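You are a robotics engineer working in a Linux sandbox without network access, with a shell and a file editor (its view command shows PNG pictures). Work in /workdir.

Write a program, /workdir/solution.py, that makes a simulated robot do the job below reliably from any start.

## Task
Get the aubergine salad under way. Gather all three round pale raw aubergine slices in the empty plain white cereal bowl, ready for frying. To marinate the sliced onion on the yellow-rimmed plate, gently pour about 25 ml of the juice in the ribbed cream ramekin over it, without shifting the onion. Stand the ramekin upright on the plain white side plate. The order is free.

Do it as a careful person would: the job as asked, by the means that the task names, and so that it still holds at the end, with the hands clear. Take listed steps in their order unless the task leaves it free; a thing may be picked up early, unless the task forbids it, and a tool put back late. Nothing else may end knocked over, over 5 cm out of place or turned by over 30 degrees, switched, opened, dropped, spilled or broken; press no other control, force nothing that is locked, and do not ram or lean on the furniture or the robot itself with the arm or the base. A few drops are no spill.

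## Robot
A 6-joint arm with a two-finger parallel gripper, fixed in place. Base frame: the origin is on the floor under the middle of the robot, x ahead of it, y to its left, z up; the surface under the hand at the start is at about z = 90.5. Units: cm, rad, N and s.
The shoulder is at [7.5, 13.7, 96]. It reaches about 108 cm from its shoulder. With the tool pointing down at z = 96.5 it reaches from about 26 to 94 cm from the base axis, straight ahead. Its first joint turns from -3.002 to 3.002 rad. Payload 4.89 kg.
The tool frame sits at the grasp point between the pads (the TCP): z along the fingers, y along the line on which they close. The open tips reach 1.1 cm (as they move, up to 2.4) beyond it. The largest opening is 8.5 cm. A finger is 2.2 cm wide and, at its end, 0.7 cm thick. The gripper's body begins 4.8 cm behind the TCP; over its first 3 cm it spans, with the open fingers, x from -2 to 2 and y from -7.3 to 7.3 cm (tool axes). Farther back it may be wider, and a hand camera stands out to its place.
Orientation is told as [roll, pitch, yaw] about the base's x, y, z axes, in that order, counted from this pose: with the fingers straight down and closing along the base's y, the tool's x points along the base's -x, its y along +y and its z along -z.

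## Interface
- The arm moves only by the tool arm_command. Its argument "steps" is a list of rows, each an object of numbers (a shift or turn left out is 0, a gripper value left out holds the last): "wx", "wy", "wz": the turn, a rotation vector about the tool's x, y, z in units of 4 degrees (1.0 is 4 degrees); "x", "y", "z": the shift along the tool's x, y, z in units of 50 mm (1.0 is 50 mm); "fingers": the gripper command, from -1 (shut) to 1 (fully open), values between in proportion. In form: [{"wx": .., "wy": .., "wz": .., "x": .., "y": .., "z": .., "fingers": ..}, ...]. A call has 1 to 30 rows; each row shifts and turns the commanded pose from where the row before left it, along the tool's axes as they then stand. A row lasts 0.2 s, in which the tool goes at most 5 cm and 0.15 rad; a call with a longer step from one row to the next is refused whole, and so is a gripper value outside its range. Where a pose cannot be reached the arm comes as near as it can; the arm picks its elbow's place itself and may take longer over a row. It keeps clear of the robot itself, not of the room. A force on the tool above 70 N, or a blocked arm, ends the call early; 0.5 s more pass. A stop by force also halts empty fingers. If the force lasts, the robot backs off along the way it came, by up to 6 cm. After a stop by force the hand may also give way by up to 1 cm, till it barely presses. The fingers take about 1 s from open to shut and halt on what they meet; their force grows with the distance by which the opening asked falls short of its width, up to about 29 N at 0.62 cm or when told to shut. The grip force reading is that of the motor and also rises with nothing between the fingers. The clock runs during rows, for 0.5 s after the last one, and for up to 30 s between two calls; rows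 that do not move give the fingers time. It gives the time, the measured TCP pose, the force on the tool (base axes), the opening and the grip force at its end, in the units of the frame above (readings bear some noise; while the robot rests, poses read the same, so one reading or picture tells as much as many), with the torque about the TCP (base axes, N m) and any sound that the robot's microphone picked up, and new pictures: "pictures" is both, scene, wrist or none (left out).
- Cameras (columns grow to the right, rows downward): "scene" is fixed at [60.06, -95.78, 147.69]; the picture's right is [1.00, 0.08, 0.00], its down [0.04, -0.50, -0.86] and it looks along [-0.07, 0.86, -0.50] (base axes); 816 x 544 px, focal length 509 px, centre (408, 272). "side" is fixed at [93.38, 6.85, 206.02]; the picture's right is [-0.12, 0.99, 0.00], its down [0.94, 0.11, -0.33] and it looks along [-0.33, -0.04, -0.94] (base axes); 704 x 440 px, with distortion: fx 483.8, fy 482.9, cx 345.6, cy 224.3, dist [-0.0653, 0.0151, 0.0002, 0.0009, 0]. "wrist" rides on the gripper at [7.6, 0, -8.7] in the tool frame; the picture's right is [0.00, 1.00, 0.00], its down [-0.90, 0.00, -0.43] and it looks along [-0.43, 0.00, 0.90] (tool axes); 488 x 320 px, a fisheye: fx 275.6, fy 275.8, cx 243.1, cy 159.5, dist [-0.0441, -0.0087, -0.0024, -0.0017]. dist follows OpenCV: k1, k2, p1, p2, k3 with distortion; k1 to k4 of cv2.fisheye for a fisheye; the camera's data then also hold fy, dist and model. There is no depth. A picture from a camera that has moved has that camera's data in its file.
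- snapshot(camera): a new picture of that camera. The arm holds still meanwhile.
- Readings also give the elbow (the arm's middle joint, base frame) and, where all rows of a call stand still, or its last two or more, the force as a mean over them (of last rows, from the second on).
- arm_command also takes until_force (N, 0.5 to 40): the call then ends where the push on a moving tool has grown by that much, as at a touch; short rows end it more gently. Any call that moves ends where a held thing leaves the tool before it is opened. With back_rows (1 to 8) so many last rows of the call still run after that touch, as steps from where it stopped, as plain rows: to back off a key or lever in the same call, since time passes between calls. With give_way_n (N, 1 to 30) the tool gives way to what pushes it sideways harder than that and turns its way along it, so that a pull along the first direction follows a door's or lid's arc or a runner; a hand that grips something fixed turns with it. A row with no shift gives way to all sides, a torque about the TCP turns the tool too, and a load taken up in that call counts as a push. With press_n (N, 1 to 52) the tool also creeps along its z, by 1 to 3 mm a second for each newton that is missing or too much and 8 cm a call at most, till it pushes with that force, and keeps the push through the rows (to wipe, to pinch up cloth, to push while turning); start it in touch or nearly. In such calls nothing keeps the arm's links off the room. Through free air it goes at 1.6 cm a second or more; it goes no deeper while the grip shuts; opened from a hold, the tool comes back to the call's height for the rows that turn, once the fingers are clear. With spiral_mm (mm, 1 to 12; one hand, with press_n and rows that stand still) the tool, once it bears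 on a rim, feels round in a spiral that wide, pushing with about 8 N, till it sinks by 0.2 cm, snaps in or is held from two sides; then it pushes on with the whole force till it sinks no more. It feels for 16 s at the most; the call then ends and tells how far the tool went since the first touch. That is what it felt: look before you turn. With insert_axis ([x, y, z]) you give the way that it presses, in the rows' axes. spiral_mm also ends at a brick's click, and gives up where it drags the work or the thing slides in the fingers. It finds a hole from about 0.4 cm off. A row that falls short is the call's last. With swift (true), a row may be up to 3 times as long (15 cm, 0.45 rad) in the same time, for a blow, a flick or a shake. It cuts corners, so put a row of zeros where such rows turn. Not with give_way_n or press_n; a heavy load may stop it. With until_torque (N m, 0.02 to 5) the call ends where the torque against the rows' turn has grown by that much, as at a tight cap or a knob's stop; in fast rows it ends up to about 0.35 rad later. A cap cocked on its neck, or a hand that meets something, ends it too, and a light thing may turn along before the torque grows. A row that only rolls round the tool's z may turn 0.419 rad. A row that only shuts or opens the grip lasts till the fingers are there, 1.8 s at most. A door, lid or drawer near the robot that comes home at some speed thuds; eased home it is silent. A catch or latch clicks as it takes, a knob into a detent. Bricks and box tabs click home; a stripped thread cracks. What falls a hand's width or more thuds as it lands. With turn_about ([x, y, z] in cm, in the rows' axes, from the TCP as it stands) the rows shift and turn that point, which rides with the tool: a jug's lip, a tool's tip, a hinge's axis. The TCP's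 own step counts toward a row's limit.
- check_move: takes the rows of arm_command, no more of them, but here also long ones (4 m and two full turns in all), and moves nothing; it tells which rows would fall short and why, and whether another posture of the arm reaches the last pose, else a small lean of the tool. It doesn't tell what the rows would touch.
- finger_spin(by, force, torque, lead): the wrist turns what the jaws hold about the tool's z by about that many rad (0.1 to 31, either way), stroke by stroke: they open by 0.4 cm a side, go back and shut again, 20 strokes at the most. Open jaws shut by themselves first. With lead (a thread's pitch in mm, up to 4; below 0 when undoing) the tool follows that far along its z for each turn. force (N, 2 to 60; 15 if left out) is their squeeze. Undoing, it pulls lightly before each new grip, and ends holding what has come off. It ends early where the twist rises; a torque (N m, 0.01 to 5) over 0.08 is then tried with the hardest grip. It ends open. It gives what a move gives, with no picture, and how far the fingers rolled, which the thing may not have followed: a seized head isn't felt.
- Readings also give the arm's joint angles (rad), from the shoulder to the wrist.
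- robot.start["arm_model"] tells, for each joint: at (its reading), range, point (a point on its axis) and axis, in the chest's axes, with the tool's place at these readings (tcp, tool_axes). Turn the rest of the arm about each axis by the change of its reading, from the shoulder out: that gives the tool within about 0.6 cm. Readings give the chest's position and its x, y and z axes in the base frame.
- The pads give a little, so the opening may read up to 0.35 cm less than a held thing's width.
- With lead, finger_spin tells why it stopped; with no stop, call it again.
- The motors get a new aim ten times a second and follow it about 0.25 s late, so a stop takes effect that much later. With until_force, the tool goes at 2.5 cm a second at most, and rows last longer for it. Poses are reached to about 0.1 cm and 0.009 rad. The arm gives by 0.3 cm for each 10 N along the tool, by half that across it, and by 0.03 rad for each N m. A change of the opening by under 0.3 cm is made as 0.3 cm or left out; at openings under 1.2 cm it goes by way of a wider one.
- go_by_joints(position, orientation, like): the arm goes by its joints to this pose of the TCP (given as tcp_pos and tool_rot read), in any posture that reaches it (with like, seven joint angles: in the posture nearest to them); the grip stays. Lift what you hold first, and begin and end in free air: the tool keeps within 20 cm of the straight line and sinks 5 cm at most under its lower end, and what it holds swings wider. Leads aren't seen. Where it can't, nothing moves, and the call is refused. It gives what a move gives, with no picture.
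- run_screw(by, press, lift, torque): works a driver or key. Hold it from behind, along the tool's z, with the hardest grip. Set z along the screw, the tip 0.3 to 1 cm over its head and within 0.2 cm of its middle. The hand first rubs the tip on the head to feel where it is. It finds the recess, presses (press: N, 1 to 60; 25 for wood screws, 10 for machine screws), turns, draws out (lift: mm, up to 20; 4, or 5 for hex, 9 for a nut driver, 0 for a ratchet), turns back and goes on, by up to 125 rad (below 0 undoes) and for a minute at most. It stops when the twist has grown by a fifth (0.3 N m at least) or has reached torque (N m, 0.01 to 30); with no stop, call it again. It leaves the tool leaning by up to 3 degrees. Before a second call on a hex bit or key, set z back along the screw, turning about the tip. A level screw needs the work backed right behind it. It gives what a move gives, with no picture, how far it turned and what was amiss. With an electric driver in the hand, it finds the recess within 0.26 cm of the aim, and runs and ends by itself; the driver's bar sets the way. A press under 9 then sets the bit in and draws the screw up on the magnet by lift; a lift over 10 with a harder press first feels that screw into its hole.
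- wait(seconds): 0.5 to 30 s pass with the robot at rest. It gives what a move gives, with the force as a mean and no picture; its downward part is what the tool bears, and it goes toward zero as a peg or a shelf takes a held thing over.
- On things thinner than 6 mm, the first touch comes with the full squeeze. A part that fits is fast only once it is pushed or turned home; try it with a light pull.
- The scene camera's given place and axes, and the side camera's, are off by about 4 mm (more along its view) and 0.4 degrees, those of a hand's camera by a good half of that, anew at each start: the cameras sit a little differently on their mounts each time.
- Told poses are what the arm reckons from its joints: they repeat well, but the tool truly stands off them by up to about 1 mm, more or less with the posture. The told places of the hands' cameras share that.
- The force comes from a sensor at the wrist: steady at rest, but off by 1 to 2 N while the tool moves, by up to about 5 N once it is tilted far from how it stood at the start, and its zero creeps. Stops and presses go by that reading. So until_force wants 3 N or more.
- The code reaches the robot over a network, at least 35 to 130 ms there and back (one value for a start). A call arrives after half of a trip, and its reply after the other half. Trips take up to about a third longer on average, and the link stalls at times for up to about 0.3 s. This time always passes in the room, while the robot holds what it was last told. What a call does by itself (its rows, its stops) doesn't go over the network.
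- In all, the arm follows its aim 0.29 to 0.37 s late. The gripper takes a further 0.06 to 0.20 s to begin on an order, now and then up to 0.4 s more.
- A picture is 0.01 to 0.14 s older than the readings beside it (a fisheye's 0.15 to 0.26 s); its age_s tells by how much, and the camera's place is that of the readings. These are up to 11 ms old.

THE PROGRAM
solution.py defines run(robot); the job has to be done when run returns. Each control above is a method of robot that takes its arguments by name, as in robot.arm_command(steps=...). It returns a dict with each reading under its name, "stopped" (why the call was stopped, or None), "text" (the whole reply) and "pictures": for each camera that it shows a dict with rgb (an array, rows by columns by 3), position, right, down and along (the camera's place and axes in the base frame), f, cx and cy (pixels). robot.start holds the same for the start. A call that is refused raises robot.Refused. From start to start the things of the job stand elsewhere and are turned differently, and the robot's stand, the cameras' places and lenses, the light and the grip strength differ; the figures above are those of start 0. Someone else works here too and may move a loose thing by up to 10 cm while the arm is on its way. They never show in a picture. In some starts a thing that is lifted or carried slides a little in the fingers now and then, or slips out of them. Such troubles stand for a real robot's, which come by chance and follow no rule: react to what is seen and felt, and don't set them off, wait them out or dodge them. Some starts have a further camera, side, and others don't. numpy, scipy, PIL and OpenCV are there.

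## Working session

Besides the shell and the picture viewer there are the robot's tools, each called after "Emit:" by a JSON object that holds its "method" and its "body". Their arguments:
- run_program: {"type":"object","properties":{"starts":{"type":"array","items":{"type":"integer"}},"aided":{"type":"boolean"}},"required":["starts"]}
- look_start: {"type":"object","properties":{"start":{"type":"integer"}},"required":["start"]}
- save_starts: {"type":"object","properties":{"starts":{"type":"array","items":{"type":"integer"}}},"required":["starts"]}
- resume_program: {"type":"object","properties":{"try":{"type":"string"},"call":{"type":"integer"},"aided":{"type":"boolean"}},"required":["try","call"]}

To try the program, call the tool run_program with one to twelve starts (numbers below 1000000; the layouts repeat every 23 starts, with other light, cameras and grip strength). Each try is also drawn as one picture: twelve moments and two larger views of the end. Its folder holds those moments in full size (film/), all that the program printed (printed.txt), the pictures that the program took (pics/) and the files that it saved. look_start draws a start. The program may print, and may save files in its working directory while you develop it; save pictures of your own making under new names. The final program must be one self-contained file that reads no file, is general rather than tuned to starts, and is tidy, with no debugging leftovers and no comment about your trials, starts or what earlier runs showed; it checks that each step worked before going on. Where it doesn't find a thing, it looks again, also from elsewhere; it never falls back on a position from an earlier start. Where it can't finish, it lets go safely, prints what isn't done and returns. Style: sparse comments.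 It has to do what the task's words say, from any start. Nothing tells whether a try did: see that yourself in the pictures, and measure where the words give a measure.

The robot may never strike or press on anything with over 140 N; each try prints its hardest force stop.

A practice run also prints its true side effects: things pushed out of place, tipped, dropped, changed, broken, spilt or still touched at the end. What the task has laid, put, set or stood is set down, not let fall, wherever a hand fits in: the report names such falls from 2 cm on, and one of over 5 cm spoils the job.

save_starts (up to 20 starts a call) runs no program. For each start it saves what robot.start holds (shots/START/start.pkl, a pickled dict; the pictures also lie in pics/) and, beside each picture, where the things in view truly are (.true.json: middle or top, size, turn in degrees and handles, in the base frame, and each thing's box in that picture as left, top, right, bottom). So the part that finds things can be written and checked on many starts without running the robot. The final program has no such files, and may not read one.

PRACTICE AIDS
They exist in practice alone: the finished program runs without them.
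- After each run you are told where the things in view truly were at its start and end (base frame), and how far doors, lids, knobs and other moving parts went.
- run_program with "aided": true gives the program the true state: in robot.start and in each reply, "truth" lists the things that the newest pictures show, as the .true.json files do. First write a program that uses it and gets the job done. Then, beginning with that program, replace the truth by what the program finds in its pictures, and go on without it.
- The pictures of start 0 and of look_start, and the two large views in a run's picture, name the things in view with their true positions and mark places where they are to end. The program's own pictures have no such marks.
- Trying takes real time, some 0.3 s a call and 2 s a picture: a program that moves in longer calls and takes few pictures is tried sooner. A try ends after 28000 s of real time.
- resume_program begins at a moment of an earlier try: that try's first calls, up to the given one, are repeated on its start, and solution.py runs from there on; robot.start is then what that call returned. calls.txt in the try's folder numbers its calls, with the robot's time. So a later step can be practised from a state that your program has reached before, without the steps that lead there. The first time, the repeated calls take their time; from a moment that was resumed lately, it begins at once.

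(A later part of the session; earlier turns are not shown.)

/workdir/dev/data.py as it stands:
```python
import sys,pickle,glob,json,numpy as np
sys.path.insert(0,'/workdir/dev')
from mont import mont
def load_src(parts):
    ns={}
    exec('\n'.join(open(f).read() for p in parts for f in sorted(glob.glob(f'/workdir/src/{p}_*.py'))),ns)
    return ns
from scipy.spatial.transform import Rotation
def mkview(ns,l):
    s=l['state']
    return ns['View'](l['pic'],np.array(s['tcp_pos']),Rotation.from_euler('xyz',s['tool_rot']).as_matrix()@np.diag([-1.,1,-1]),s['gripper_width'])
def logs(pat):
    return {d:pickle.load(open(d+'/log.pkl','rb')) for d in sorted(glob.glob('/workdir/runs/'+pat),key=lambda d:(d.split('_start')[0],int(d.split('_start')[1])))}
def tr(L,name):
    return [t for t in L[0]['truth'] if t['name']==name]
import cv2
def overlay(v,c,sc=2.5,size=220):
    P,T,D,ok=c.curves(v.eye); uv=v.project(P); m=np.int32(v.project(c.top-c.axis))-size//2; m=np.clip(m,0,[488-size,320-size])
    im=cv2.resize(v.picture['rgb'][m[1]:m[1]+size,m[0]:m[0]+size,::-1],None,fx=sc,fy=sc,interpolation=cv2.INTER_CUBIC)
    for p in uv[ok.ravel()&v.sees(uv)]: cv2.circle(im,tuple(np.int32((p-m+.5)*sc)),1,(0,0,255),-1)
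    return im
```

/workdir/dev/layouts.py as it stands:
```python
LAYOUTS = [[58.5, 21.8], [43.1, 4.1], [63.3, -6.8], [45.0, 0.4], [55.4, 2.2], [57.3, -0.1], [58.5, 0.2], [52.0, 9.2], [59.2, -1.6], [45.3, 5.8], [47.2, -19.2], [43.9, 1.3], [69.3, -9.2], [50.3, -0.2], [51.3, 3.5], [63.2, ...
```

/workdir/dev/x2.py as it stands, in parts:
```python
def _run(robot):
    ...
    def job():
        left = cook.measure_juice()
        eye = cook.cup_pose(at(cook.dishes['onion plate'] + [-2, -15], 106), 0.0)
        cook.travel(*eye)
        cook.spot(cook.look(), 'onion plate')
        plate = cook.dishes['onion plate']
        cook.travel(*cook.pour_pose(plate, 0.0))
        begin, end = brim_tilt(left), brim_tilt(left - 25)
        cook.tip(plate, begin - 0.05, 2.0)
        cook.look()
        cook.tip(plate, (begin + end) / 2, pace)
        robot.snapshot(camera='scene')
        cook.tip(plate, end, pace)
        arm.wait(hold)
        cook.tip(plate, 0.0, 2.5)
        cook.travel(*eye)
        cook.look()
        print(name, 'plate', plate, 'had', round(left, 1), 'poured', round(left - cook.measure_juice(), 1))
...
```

Emit:
{"method": "run_program", "body": {"starts": [0,1,2,3,4,5,6,7,8,9,10,11], "aided": true}}

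```text
start 0: the program ran to its end; ended at 76 s after 39 calls; force stops 0; side effects: ramekin is still touched; picture: runs/013_start0/film.png
truly, at the start (base frame, cm): raw aubergine slice middle [46.2, 21.0, 90.8], turned 56.0 degrees; cereal bowl middle [52.8, 42.7, 93.9], turned -66.0 degrees; raw aubergine slice middle [64.9, 11.7, 90.8], turned -143.0 degrees; raw aubergine slice middle [46.7, 6.7, 90.8], turned -112.0 degrees; ramekin middle [58.5, 21.8, 92.8], turned 179.0 degrees; yellow-rimmed plate middle [82.8, 2.8, 91.8], turned -90.0 degrees; side plate middle [54.1, -40.0, 91.5], turned 138.0 degrees
truly, at the end (base frame, cm): raw aubergine slice middle [46.2, 21.0, 90.8], turned 56.0 degrees; cereal bowl middle [52.8, 42.7, 93.9], turned -66.0 degrees; raw aubergine slice middle [64.9, 11.7, 90.8], turned -143.0 degrees; raw aubergine slice middle [46.7, 6.7, 90.8], turned -112.0 degrees; ramekin middle [58.5, 21.7, 94.6], turned 179.0 degrees; yellow-rimmed plate middle [82.8, 2.8, 91.8], turned -90.0 degrees; side plate middle [54.1, -40.0, 91.5], turned 138.0 degrees; fried aubergine strip middle [79.4, 24.8, 93.2], turned -106.0 degrees; fried aubergine slice middle [79.0, 21.6, 92.3], turned -44.0 degrees; fried aubergine slice middle [79.8, 26.5, 93.3], turned -52.0 degrees; fried aubergine slice middle [80.0, 23.7, 93.0], turned 167.0 degrees; fried aubergine strip middle [80.4, 25.4, 93.3], turned -119.0 degrees; fried aubergine slice middle [80.1, 18.9, 92.5], turned -46.0 degrees; fried aubergine slice middle [81.2, 20.5, 93.6], turned 171.0 degrees; fried aubergine slice middle [81.6, 26.7, 92.1], turned -68.0 degrees; fried aubergine slice middle [81.9, 24.2, 93.6], turned -13.0 degrees
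A.25 plate [82.82  2.84] had 61.3 poured 20.8

start 1: the program ran to its end; ended at 68 s after 38 calls; force stops 0; side effects: ramekin is still touched; picture: runs/013_start1/film.png
truly, at the start (base frame, cm): raw aubergine slice middle [54.2, 20.2, 90.8], turned -61.0 degrees; cereal bowl middle [62.0, 41.8, 93.9], turned -75.0 degrees; raw aubergine slice middle [43.9, 29.5, 90.8], turned 87.0 degrees; raw aubergine slice middle [39.6, 15.6, 90.8], turned 34.0 degrees; ramekin middle [43.1, 4.1, 92.8], turned 27.0 degrees; yellow-rimmed plate middle [77.8, 2.8, 91.8], turned -90.0 degrees; side plate middle [49.7, -24.1, 91.5], turned 100.0 degrees; onion sliver middle [72.0, 3.0, 91.7], turned 69.0 degrees; inner onion layer middle [72.5, 0.1, 92.0], turned -48.0 degrees; middle onion layer middle [72.7, 0.1, 91.9], turned -48.0 degrees; outer onion layer middle [72.0, 1.7, 91.5], turned -35.0 degrees; outer onion layer middle [73.1, 3.9, 92.0], turned 100.0 degrees; outer onion layer middle [73.0, 0.2, 91.9], turned -48.0 degrees; outer onion layer middle [73.6, -2.0, 91.5], turned 126.0 degrees; red onion piece middle [74.3, 5.5, 92.1], turned -123.0 degrees; onion heart middle [75.9, 2.5, 92.8], turned -64.0 degrees
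truly, at the end (base frame, cm): raw aubergine slice middle [54.2, 20.2, 90.8], turned -61.0 degrees; cereal bowl middle [62.0, 41.8, 93.9], turned -75.0 degrees; raw aubergine slice middle [43.9, 29.5, 90.8], turned 87.0 degrees; raw aubergine slice middle [39.6, 15.6, 90.8], turned 34.0 degrees; ramekin middle [43.2, 4.0, 94.2], turned 26.0 degrees; yellow-rimmed plate middle [77.8, 2.8, 91.8], turned -90.0 degrees; side plate middle [49.7, -24.1, 91.5], turned 100.0 degrees; onion sliver middle [72.0, 3.0, 91.8], turned 69.0 degrees; outer onion layer middle [72.0, 1.7, 91.5], turned -35.0 degrees; outer onion layer middle [73.1, 4.0, 92.0], turned 100.0 degrees; inner onion layer middle [72.5, 0.1, 91.9], turned -49.0 degrees; middle onion layer middle [72.7, 0.2, 91.9], turned -49.0 degrees; red onion piece middle [74.2, 5.5, 92.0], turned -123.0 degrees; outer onion layer middle [73.0, 0.2, 91.8], turned -49.0 degrees; onion heart middle [74.6, 6.7, 92.0], turned -48.0 degrees; inner onion layer middle [74.8, 6.8, 92.1], turned -48.0 degrees
A.6 plate [77.7   2.93] had 64.2 poured 24.8

start 2: the program ran to its end; ended at 69 s after 39 calls; force stops 0; side effects: ramekin is still touched; picture: runs/013_start2/film.png
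truly, at the start (base frame, cm): raw aubergine slice middle [47.7, 7.6, 90.8], turned 119.0 degrees; cereal bowl middle [48.1, 57.0, 93.9], turned 175.0 degrees; raw aubergine slice middle [55.8, 11.5, 90.8], turned -129.0 degrees; raw aubergine slice middle [44.9, 32.0, 90.8], turned -30.0 degrees; ramekin middle [63.3, -6.8, 92.8], turned -105.0 degrees; yellow-rimmed plate middle [82.8, 2.8, 91.8], turned -90.0 degrees; side plate middle [53.8, -28.6, 91.5], turned 113.0 degrees; inner onion layer middle [77.5, 0.1, 92.0], turned -48.0 degrees; outer onion layer middle [78.1, 3.9, 92.0], turned 100.0 degrees; outer onion layer middle [77.0, 1.7, 91.5], turned -35.0 degrees; middle onion layer middle [77.7, 0.1, 91.9], turned -48.0 degrees; outer onion layer middle [78.0, 0.2, 91.9], turned -48.0 degrees; outer onion layer middle [78.6, -2.0, 91.5], turned 126.0 degrees; red onion piece middle [79.3, 5.5, 92.1], turned -123.0 degrees; inner onion layer middle [79.9, 6.8, 92.1], turned -47.0 degrees; outer onion layer middle [80.4, -0.7, 92.1], turned 41.0 degrees
truly, at the end (base frame, cm): raw aubergine slice middle [47.7, 7.6, 90.8], turned 119.0 degrees; cereal bowl middle [48.1, 57.0, 93.9], turned 175.0 degrees; raw aubergine slice middle [55.8, 11.5, 90.8], turned -129.0 degrees; raw aubergine slice middle [44.9, 32.0, 90.8], turned -30.0 degrees; ramekin middle [63.2, -6.8, 94.6], turned -104.0 degrees; yellow-rimmed plate middle [82.8, 2.8, 91.8], turned -90.0 degrees; side plate middle [53.8, -28.6, 91.5], turned 113.0 degrees; inner onion layer middle [77.5, 0.2, 91.9], turned -49.0 degrees; outer onion layer middle [77.0, 1.7, 91.6], turned -36.0 degrees; middle onion layer middle [77.7, 0.2, 91.9], turned -49.0 degrees; outer onion layer middle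 [78.6, -2.1, 91.5], turned 127.0 degrees; outer onion layer middle [78.0, 0.2, 91.8], turned -49.0 degrees; outer onion layer middle [78.1, 4.0, 92.0], turned 100.0 degrees; outer onion layer middle [80.4, -1.0, 92.0], turned 50.0 degrees; middle onion layer middle [80.5, -1.3, 92.0], turned 50.0 degrees; inner onion layer middle [80.5, -1.7, 92.0], turned 50.0 degrees
B.25 plate [83.25  2.74] had 60.2 poured 22.0

start 3: the program ran to its end; ended at 86 s after 41 calls; force stops 0; side effects: ramekin is still touched; picture: runs/013_start3/film.png
truly, at the start (base frame, cm): raw aubergine slice middle [39.6, 28.0, 90.8], turned 49.0 degrees; cereal bowl middle [57.9, 41.4, 93.9], turned -72.0 degrees; raw aubergine slice middle [58.1, 4.4, 90.8], turned 160.0 degrees; raw aubergine slice middle [42.8, 16.9, 90.8], turned 163.0 degrees; ramekin middle [45.0, 0.4, 92.8], turned 151.0 degrees; yellow-rimmed plate middle [77.8, 2.8, 91.8], turned -90.0 degrees; side plate middle [49.2, -35.6, 91.5], turned 8.0 degrees
truly, at the end (base frame, cm): raw aubergine slice middle [39.6, 28.0, 90.8], turned 49.0 degrees; cereal bowl middle [57.9, 41.4, 93.9], turned -72.0 degrees; raw aubergine slice middle [58.1, 4.4, 90.8], turned 160.0 degrees; raw aubergine slice middle [42.8, 16.9, 90.8], turned 163.0 degrees; ramekin middle [45.1, 0.4, 94.8], turned 155.0 degrees; yellow-rimmed plate middle [77.8, 2.8, 91.8], turned -90.0 degrees; side plate middle [49.2, -35.6, 91.5], turned 8.0 degrees; outer onion layer middle [73.2, 4.0, 92.0], turned 100.0 degrees; inner onion layer middle [72.5, 0.1, 92.0], turned -49.0 degrees; middle onion layer middle [72.7, 0.2, 91.9], turned -49.0 degrees; outer onion layer middle [72.9, 0.2, 91.9], turned -49.0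 degrees; red onion piece middle [74.2, 5.5, 91.9], turned -124.0 degrees; inner onion layer middle [74.8, 6.8, 92.1], turned -48.0 degrees; middle onion layer middle [75.0, 6.9, 92.1], turned -48.0 degrees; outer onion layer middle [75.2, 6.9, 92.1], turned -48.0 degrees; outer onion layer middle [75.4, -0.7, 92.1], turned 42.0 degrees
C.12 plate [77.96  2.75] had 65.8 poured 28.4

start 4: the program ran to its end; ended at 74 s after 39 calls; force stops 0; side effects: ramekin is still touched; picture: runs/013_start4/film.png
truly, at the start (base frame, cm): raw aubergine slice middle [60.6, 12.9, 90.8], turned -79.0 degrees; cereal bowl middle [58.7, 35.8, 93.9], turned 4.0 degrees; raw aubergine slice middle [44.4, 6.0, 90.8], turned 2.0 degrees; raw aubergine slice middle [62.5, 21.8, 90.8], turned 124.0 degrees; ramekin middle [55.4, 2.2, 92.8], turned -38.0 degrees; yellow-rimmed plate middle [82.8, 2.8, 91.8], turned -90.0 degrees; side plate middle [49.8, -33.0, 91.5], turned -94.0 degrees; teaspoon middle [80.0, -26.5, 91.2], turned 3.0 degrees; tongs middle [83.7, -32.6, 92.0], turned -2.0 degrees
truly, at the end (base frame, cm): raw aubergine slice middle [60.6, 12.9, 90.8], turned -79.0 degrees; cereal bowl middle [58.7, 35.8, 93.9], turned 4.0 degrees; raw aubergine slice middle [44.4, 6.0, 90.8], turned 2.0 degrees; raw aubergine slice middle [62.5, 21.8, 90.8], turned 124.0 degrees; ramekin middle [55.4, 2.2, 94.4], turned -31.0 degrees; yellow-rimmed plate middle [82.8, 2.8, 91.8], turned -90.0 degrees; side plate middle [49.8, -33.0, 91.5], turned -94.0 degrees; onion sliver middle [77.1, 2.7, 91.8], turned 56.0 degrees; outer onion layer middle [77.0, 1.7, 91.6], turned -35.0 degrees; outer onion layer middle [78.1, 3.9, 92.0], turned 102.0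 degrees; middle onion layer middle [78.3, 3.9, 92.0], turned 102.0 degrees; middle onion layer middle [77.7, 0.3, 91.8], turned -52.0 degrees; outer onion layer middle [77.9, 0.3, 91.8], turned -52.0 degrees; red onion piece middle [79.2, 5.5, 91.8], turned -124.0 degrees; onion heart middle [79.6, 6.7, 92.0], turned -48.0 degrees; inner onion layer middle [79.8, 6.8, 92.0], turned -48.0 degrees
A.25 plate [83.06  2.64] had 67.0 poured 25.5

start 5: the program ran to its end; ended at 67 s after 38 calls; force stops 0; side effects: onion layer tipped; onion layer tipped; onion heart tipped; onion layer tipped; onion layer tipped; onion layer tipped; picture: runs/013_start5/film.png
truly, at the start (base frame, cm): raw aubergine slice middle [62.9, 24.1, 90.8], turned -105.0 degrees; cereal bowl middle [55.7, 46.8, 93.9], turned -86.0 degrees; raw aubergine slice middle [51.5, 28.6, 90.8], turned 65.0 degrees; raw aubergine slice middle [51.3, 13.1, 90.8], turned -41.0 degrees; ramekin middle [57.3, -0.1, 92.8], turned 116.0 degrees; yellow-rimmed plate middle [82.8, 2.8, 91.8], turned -90.0 degrees; side plate middle [52.8, -36.8, 91.5], turned -74.0 degrees
truly, at the end (base frame, cm): raw aubergine slice middle [62.9, 24.1, 90.8], turned -105.0 degrees; cereal bowl middle [55.7, 46.8, 93.9], turned -86.0 degrees; raw aubergine slice middle [51.5, 28.6, 90.8], turned 65.0 degrees; raw aubergine slice middle [51.3, 13.1, 90.8], turned -41.0 degrees; ramekin middle [57.3, -0.2, 94.5], turned 114.0 degrees; yellow-rimmed plate middle [82.8, 2.8, 91.8], turned -90.0 degrees; side plate middle [52.8, -36.8, 91.5], turned -74.0 degrees; outer onion layer middle [60.5, -1.2, 90.7], turned -15.0 degrees; outer onion layer middle [77.0, 1.7, 91.5], turned -35.0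 degrees; outer onion layer middle [78.1, 4.0, 92.0], turned 99.0 degrees; red onion piece middle [79.2, 5.5, 91.9], turned -124.0 degrees; outer onion layer middle [79.5, 0.2, 92.1], turned -7.0 degrees; middle onion layer middle [80.5, 3.1, 92.9], turned -127.0 degrees; outer onion layer middle [80.6, 2.8, 92.8], turned -127.0 degrees; outer onion layer middle [80.2, 7.0, 91.9], turned -51.0 degrees; inner onion layer middle [81.7, 2.4, 92.4], turned -64.0 degrees
A.6 plate [82.51  2.99] had 64.3 poured 23.2

start 6: the program ran to its end; ended at 71 s after 38 calls; force stops 0; side effects: ramekin is still touched; picture: runs/013_start6/film.png
truly, at the start (base frame, cm): raw aubergine slice middle [60.1, 22.4, 90.8], turned 72.0 degrees; cereal bowl middle [52.6, 43.8, 93.9], turned 160.0 degrees; raw aubergine slice middle [67.4, 23.3, 90.8], turned -2.0 degrees; raw aubergine slice middle [45.5, 23.0, 90.8], turned -70.0 degrees; ramekin middle [58.5, 0.2, 92.8], turned 2.0 degrees; yellow-rimmed plate middle [82.8, -2.2, 91.8], turned -90.0 degrees; side plate middle [55.7, -20.6, 91.5], turned -88.0 degrees; outer onion layer middle [78.1, -1.1, 92.0], turned 100.0 degrees; outer onion layer middle [77.0, -3.3, 91.5], turned -35.0 degrees; middle onion layer middle [77.7, -4.9, 91.9], turned -48.0 degrees; outer onion layer middle [78.0, -4.8, 91.9], turned -48.0 degrees; red onion piece middle [79.3, 0.5, 92.1], turned -123.0 degrees; inner onion layer middle [79.9, 1.7, 92.1], turned -48.0 degrees; middle onion layer middle [80.0, 1.8, 92.1], turned -47.0 degrees; outer onion layer middle [80.2, 1.9, 92.2], turned -47.0 degrees; inner onion layer middle [81.2, -2.5, 92.8], turned -64.0 degrees
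truly, at the end (base frame, cm): raw aubergine slice middle [60.1, 22.4, 90.8], turned 72.0 degrees; cereal bowl middle [52.6, 43.8, 93.9], turned 160.0 degrees; raw aubergine slice middle [67.4, 23.3, 90.8], turned -2.0 degrees; raw aubergine slice middle [45.5, 23.0, 90.8], turned -70.0 degrees; ramekin middle [58.5, 0.0, 94.5], turned 3.0 degrees; yellow-rimmed plate middle [82.8, -2.2, 91.8], turned -90.0 degrees; side plate middle [55.7, -20.6, 91.5], turned -88.0 degrees; outer onion layer middle [78.1, -1.0, 92.0], turned 100.0 degrees; red onion piece middle [79.3, 0.5, 92.0], turned -123.0 degrees; middle onion layer middle [77.7, -4.8, 91.9], turned -46.0 degrees; inner onion layer middle [79.8, 1.8, 92.1], turned -48.0 degrees; outer onion layer middle [78.0, -4.8, 91.9], turned -46.0 degrees; middle onion layer middle [80.0, 1.8, 92.1], turned -48.0 degrees; outer onion layer middle [80.2, 1.9, 92.2], turned -48.0 degrees; fried aubergine slice middle [80.1, 13.9, 92.5], turned -46.0 degrees; inner onion layer middle [81.3, -2.6, 92.9], turned -65.0 degrees
B.25 plate [82.89 -2.53] had 67.8 poured 25.0

start 7: the program ran to its end; ended at 85 s after 41 calls; force stops 0; side effects: ramekin is still touched; picture: runs/013_start7/film.png
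truly, at the start (base frame, cm): raw aubergine slice middle [60.6, 24.3, 90.8], turned -64.0 degrees; cereal bowl middle [58.3, 46.6, 93.9], turned 172.0 degrees; raw aubergine slice middle [45.0, 25.1, 90.8], turned -100.0 degrees; raw aubergine slice middle [48.3, 33.5, 90.8], turned -95.0 degrees; ramekin middle [52.0, 9.2, 92.8], turned -151.0 degrees; yellow-rimmed plate middle [77.8, 7.8, 91.8], turned -90.0 degrees; side plate middle [51.5, -35.3, 91.5], turned 165.0 degrees
truly, at the end (base frame, cm): raw aubergine slice middle [60.6, 24.3, 90.8], turned -64.0 degrees; cereal bowl middle [58.3, 46.6, 93.9], turned 172.0 degrees; raw aubergine slice middle [45.0, 25.1, 90.8], turned -100.0 degrees; raw aubergine slice middle [48.3, 33.5, 90.8], turned -95.0 degrees; ramekin middle [52.0, 9.1, 94.7], turned -155.0 degrees; yellow-rimmed plate middle [77.8, 7.8, 91.8], turned -90.0 degrees; side plate middle [51.5, -35.3, 91.5], turned 165.0 degrees; outer onion layer middle [73.1, 9.0, 92.0], turned 100.0 degrees; outer onion layer middle [72.0, 6.7, 91.6], turned -36.0 degrees; red onion piece middle [74.2, 10.5, 91.9], turned -124.0 degrees; middle onion layer middle [72.7, 5.2, 91.9], turned -49.0 degrees; onion heart middle [74.6, 11.7, 92.0], turned -48.0 degrees; outer onion layer middle [72.9, 5.2, 91.9], turned -49.0 degrees; inner onion layer middle [74.8, 11.8, 92.0], turned -48.0 degrees; middle onion layer middle [75.0, 11.8, 92.1], turned -48.0 degrees; outer onion layer middle [75.2, 11.9, 92.1], turned -48.0 degrees
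C.12 plate [77.64  7.83] had 62.0 poured 25.2

start 8: the program ran to its end; ended at 71 s after 38 calls; force stops 0; side effects: ramekin is still touched; picture: runs/013_start8/film.png
truly, at the start (base frame, cm): raw aubergine slice middle [49.2, 35.3, 90.8], turned 42.0 degrees; cereal bowl middle [65.9, 43.9, 93.9], turned 47.0 degrees; raw aubergine slice middle [46.1, 0.0, 90.8], turned 142.0 degrees; raw aubergine slice middle [48.3, 11.2, 90.8], turned 17.0 degrees; ramekin middle [59.2, -1.6, 92.8], turned -122.0 degrees; yellow-rimmed plate middle [82.8, 2.8, 91.8], turned -90.0 degrees; side plate middle [56.9, -38.0, 91.5], turned 167.0 degrees
truly, at the end (base frame, cm): raw aubergine slice middle [49.2, 35.3, 90.8], turned 42.0 degrees; cereal bowl middle [65.9, 43.9, 93.9], turned 47.0 degrees; raw aubergine slice middle [46.1, 0.0, 90.8], turned 142.0 degrees; raw aubergine slice middle [48.3, 11.2, 90.8], turned 17.0 degrees; ramekin middle [59.2, -1.7, 94.6], turned -121.0 degrees; yellow-rimmed plate middle [82.8, 2.8, 91.8], turned -90.0 degrees; side plate middle [56.9, -38.0, 91.5], turned 167.0 degrees; onion sliver middle [77.0, 3.2, 91.7], turned 56.0 degrees; outer onion layer middle [77.0, 1.7, 91.6], turned -35.0 degrees; outer onion layer middle [78.2, 4.0, 92.0], turned 100.0 degrees; outer onion layer middle [77.6, 0.5, 91.9], turned -60.0 degrees; red onion piece middle [79.2, 5.6, 92.0], turned -124.0 degrees; outer onion layer middle [79.6, 3.2, 91.5], turned 16.0 degrees; middle onion layer middle [79.6, -0.7, 92.0], turned 45.0 degrees; outer onion layer middle [79.7, -0.2, 92.1], turned 31.0 degrees; middle onion layer middle [80.0, 6.9, 92.1], turned -48.0 degrees
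A.25 plate [82.72  2.89] had 66.0 poured 26.3

start 9: the program ran to its end; ended at 87 s after 51 calls; force stops 0; side effects: onion sliver tipped; onion layer was pushed out of place; onion layer was pushed out of place; onion layer was pushed out of place; onion sliver was pushed out of place; ramekin is still touched; picture: runs/013_start9/film.png
truly, at the start (base frame, cm): raw aubergine slice middle [40.9, 29.3, 90.8], turned 76.0 degrees; cereal bowl middle [45.2, 45.4, 93.9], turned -8.0 degrees; raw aubergine slice middle [57.3, 18.7, 90.8], turned 101.0 degrees; raw aubergine slice middle [59.7, 39.8, 90.8], turned -63.0 degrees; ramekin middle [45.3, 5.8, 92.8], turned 48.0 degrees; yellow-rimmed plate middle [77.8, 7.8, 91.8], turned -90.0 degrees; side plate middle [50.5, -27.4, 91.5], turned 84.0 degrees
truly, at the end (base frame, cm): raw aubergine slice middle [40.9, 29.3, 90.8], turned 76.0 degrees; cereal bowl middle [45.2, 45.4, 93.9], turned -8.0 degrees; raw aubergine slice middle [57.3, 18.7, 90.8], turned 101.0 degrees; raw aubergine slice middle [59.7, 39.8, 90.8], turned -63.0 degrees; ramekin middle [45.3, 5.6, 94.9], turned 52.0 degrees; yellow-rimmed plate middle [77.8, 7.8, 91.8], turned -90.0 degrees; side plate middle [50.5, -27.4, 91.5], turned 84.0 degrees; red onion piece middle [74.2, 10.5, 92.0], turned -124.0 degrees; outer onion layer middle [74.1, 5.7, 92.3], turned 3.0 degrees; outer onion layer middle [74.9, 6.3, 91.8], turned -160.0 degrees; outer onion layer middle [75.2, 11.9, 92.1], turned -48.0 degrees; inner onion layer middle [74.8, 2.5, 91.7], turned 146.0 degrees; onion heart middle [76.0, 7.3, 92.8], turned -65.0 degrees; middle onion layer middle [75.6, 3.5, 91.8], turned 71.0 degrees; inner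 onion layer middle [76.3, 7.3, 92.7], turned -65.0 degrees; middle onion layer middle [76.6, 7.3, 92.7], turned -65.0 degrees
The ramekin: it slipped out of the fingers; looking again.
A.6 plate [77.89  7.56] had 68.3 poured 23.7

start 10: the program ran to its end; ended at 74 s after 39 calls; force stops 0; side effects: ramekin is still touched; picture: runs/013_start10/film.png
truly, at the start (base frame, cm): raw aubergine slice middle [54.6, 16.8, 90.8], turned 175.0 degrees; cereal bowl middle [47.1, 44.0, 93.9], turned 132.0 degrees; raw aubergine slice middle [50.2, 8.8, 90.8], turned -133.0 degrees; raw aubergine slice middle [43.8, 18.1, 90.8], turned 121.0 degrees; ramekin middle [47.2, -19.2, 92.8], turned -80.0 degrees; yellow-rimmed plate middle [77.8, -2.2, 91.8], turned -90.0 degrees; side plate middle [50.2, -38.4, 91.5], turned 167.0 degrees; outer onion layer middle [73.1, -1.1, 92.0], turned 100.0 degrees; outer onion layer middle [72.0, -3.3, 91.5], turned -35.0 degrees; outer onion layer middle [73.0, -4.8, 91.9], turned -48.0 degrees; red onion piece middle [74.3, 0.5, 92.1], turned -123.0 degrees; onion heart middle [74.6, 1.7, 92.0], turned -48.0 degrees; inner onion layer middle [74.9, 1.8, 92.1], turned -47.0 degrees; middle onion layer middle [75.0, 1.8, 92.1], turned -47.0 degrees; outer onion layer middle [75.2, 1.9, 92.2], turned -47.0 degrees; inner onion layer middle [76.2, -2.5, 92.8], turned -64.0 degrees
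truly, at the end (base frame, cm): raw aubergine slice middle [54.6, 16.8, 90.8], turned 175.0 degrees; cereal bowl middle [47.1, 44.0, 93.9], turned 132.0 degrees; raw aubergine slice middle [50.2, 8.8, 90.8], turned -133.0 degrees; raw aubergine slice middle [43.8, 18.1, 90.8], turned 121.0 degrees; ramekin middle [47.1, -19.2, 94.5], turned -79.0 degrees; yellow-rimmed plate middle [77.8, -2.2, 91.8], turned -90.0 degrees; side plate middle [50.2, -38.4, 91.5], turned 167.0 degrees; outer onion layer middle [72.0, -3.3, 91.6], turned -35.0 degrees; outer onion layer middle [73.0, -4.8, 91.9], turned -48.0 degrees; onion sliver middle [72.1, -2.0, 91.8], turned 69.0 degrees; outer onion layer middle [73.2, -1.0, 92.0], turned 100.0 degrees; outer onion layer middle [75.4, -5.6, 92.0], turned 41.0 degrees; red onion piece middle [74.2, 0.5, 91.9], turned -124.0 degrees; outer onion layer middle [78.3, -6.9, 91.8], turned -97.0 degrees; outer onion layer middle [77.1, -2.8, 92.8], turned -68.0 degrees; inner onion layer middle [74.8, 1.9, 92.0], turned -50.0 degrees
B.25 plate [77.79 -2.23] had 54.6 poured 21.5

start 11: the program ran to its end; ended at 88 s after 41 calls; force stops 0; side effects: ramekin is still touched; picture: runs/013_start11/film.png
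truly, at the start (base frame, cm): raw aubergine slice middle [60.6, 9.7, 90.8], turned -133.0 degrees; cereal bowl middle [56.4, 40.2, 93.9], turned -92.0 degrees; raw aubergine slice middle [61.4, 22.6, 90.8], turned 11.0 degrees; raw aubergine slice middle [46.3, 25.0, 90.8], turned -85.0 degrees; ramekin middle [43.9, 1.3, 92.8], turned 64.0 degrees; yellow-rimmed plate middle [77.8, 2.8, 91.8], turned -90.0 degrees; side plate middle [46.9, -24.2, 91.5], turned 129.0 degrees
truly, at the end (base frame, cm): raw aubergine slice middle [60.6, 9.7, 90.8], turned -133.0 degrees; cereal bowl middle [56.4, 40.2, 93.9], turned -92.0 degrees; raw aubergine slice middle [61.4, 22.6, 90.8], turned 11.0 degrees; raw aubergine slice middle [46.3, 25.0, 90.8], turned -85.0 degrees; ramekin middle [43.9, 1.2, 94.7], turned 68.0 degrees; yellow-rimmed plate middle [77.8, 2.8, 91.8], turned -90.0 degrees; side plate middle [46.9, -24.2, 91.5], turned 129.0 degrees; onion heart middle [72.2, 0.1, 92.0], turned -49.0 degrees; outer onion layer middle [73.1, 4.0, 92.0], turned 100.0 degrees; inner onion layer middle [72.5, 0.1, 92.0], turned -49.0 degrees; middle onion layer middle [72.7, 0.2, 91.9], turned -49.0 degrees; outer onion layer middle [72.9, 0.2, 91.9], turned -49.0 degrees; red onion piece middle [74.2, 5.5, 92.0], turned -124.0 degrees; outer onion layer middle [73.6, -2.1, 91.5], turned 126.0 degrees; inner onion layer middle [74.8, 6.8, 92.1], turned -48.0 degrees; outer onion layer middle [74.8, 1.3, 91.8], turned -164.0 degrees
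C.12 plate [78.01  3.06] had 54.1 poured 21.0
```

```bash
cd /workdir/dev; python3 heaps.py 013
```

```text
(no output)
```

View /workdir/dev/a.png

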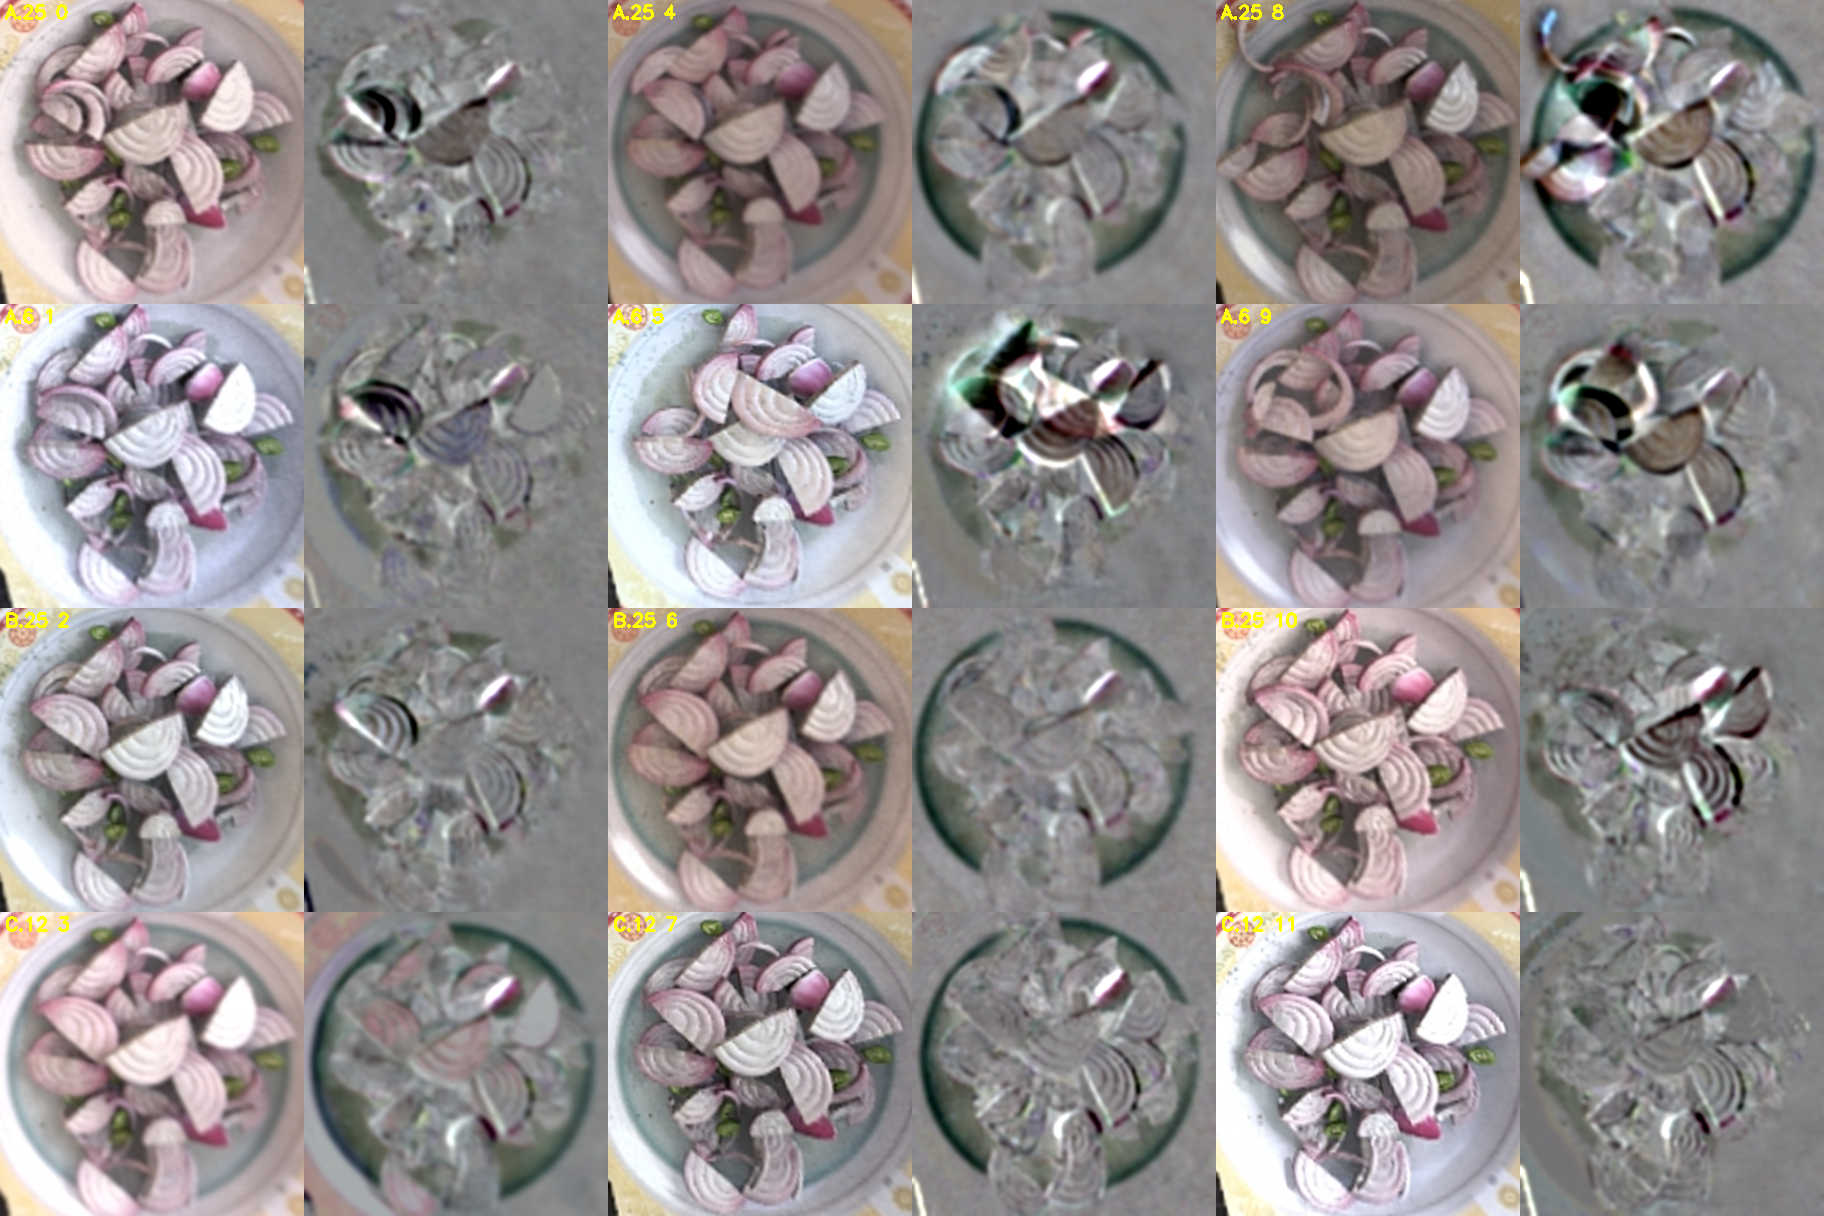

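```bash
cd /workdir; cat > dev/v.py <<'E'
VARIANTS = [('E.1', 0.1, (-0.9, -5.8), 3.0, 2), ('C.1', 0.1, (-2.4, -5.5), 3.0, 2), ('B.1', 0.1, (-4.0, -4.5), 3.0, 2), ('A.06', 0.06, (-2.5, -4.8), 3.1, 2)]
E
sed -i "/robot.snapshot(camera='scene')/d; s/cook.tip(plate, begin - 0.05, 2.0)/cook.tip(plate, begin - 0.09, 2.0)/; s/        cook.tip(plate, (begin + end) \/ 2, pace)/        cook.tip(plate, begin - 0.04, 0.4)/" dev/x2.py
cat src/*.py dev/hook.py dev/layouts.py dev/v.py dev/x2.py > solution.py
```

```text
(no output)
```

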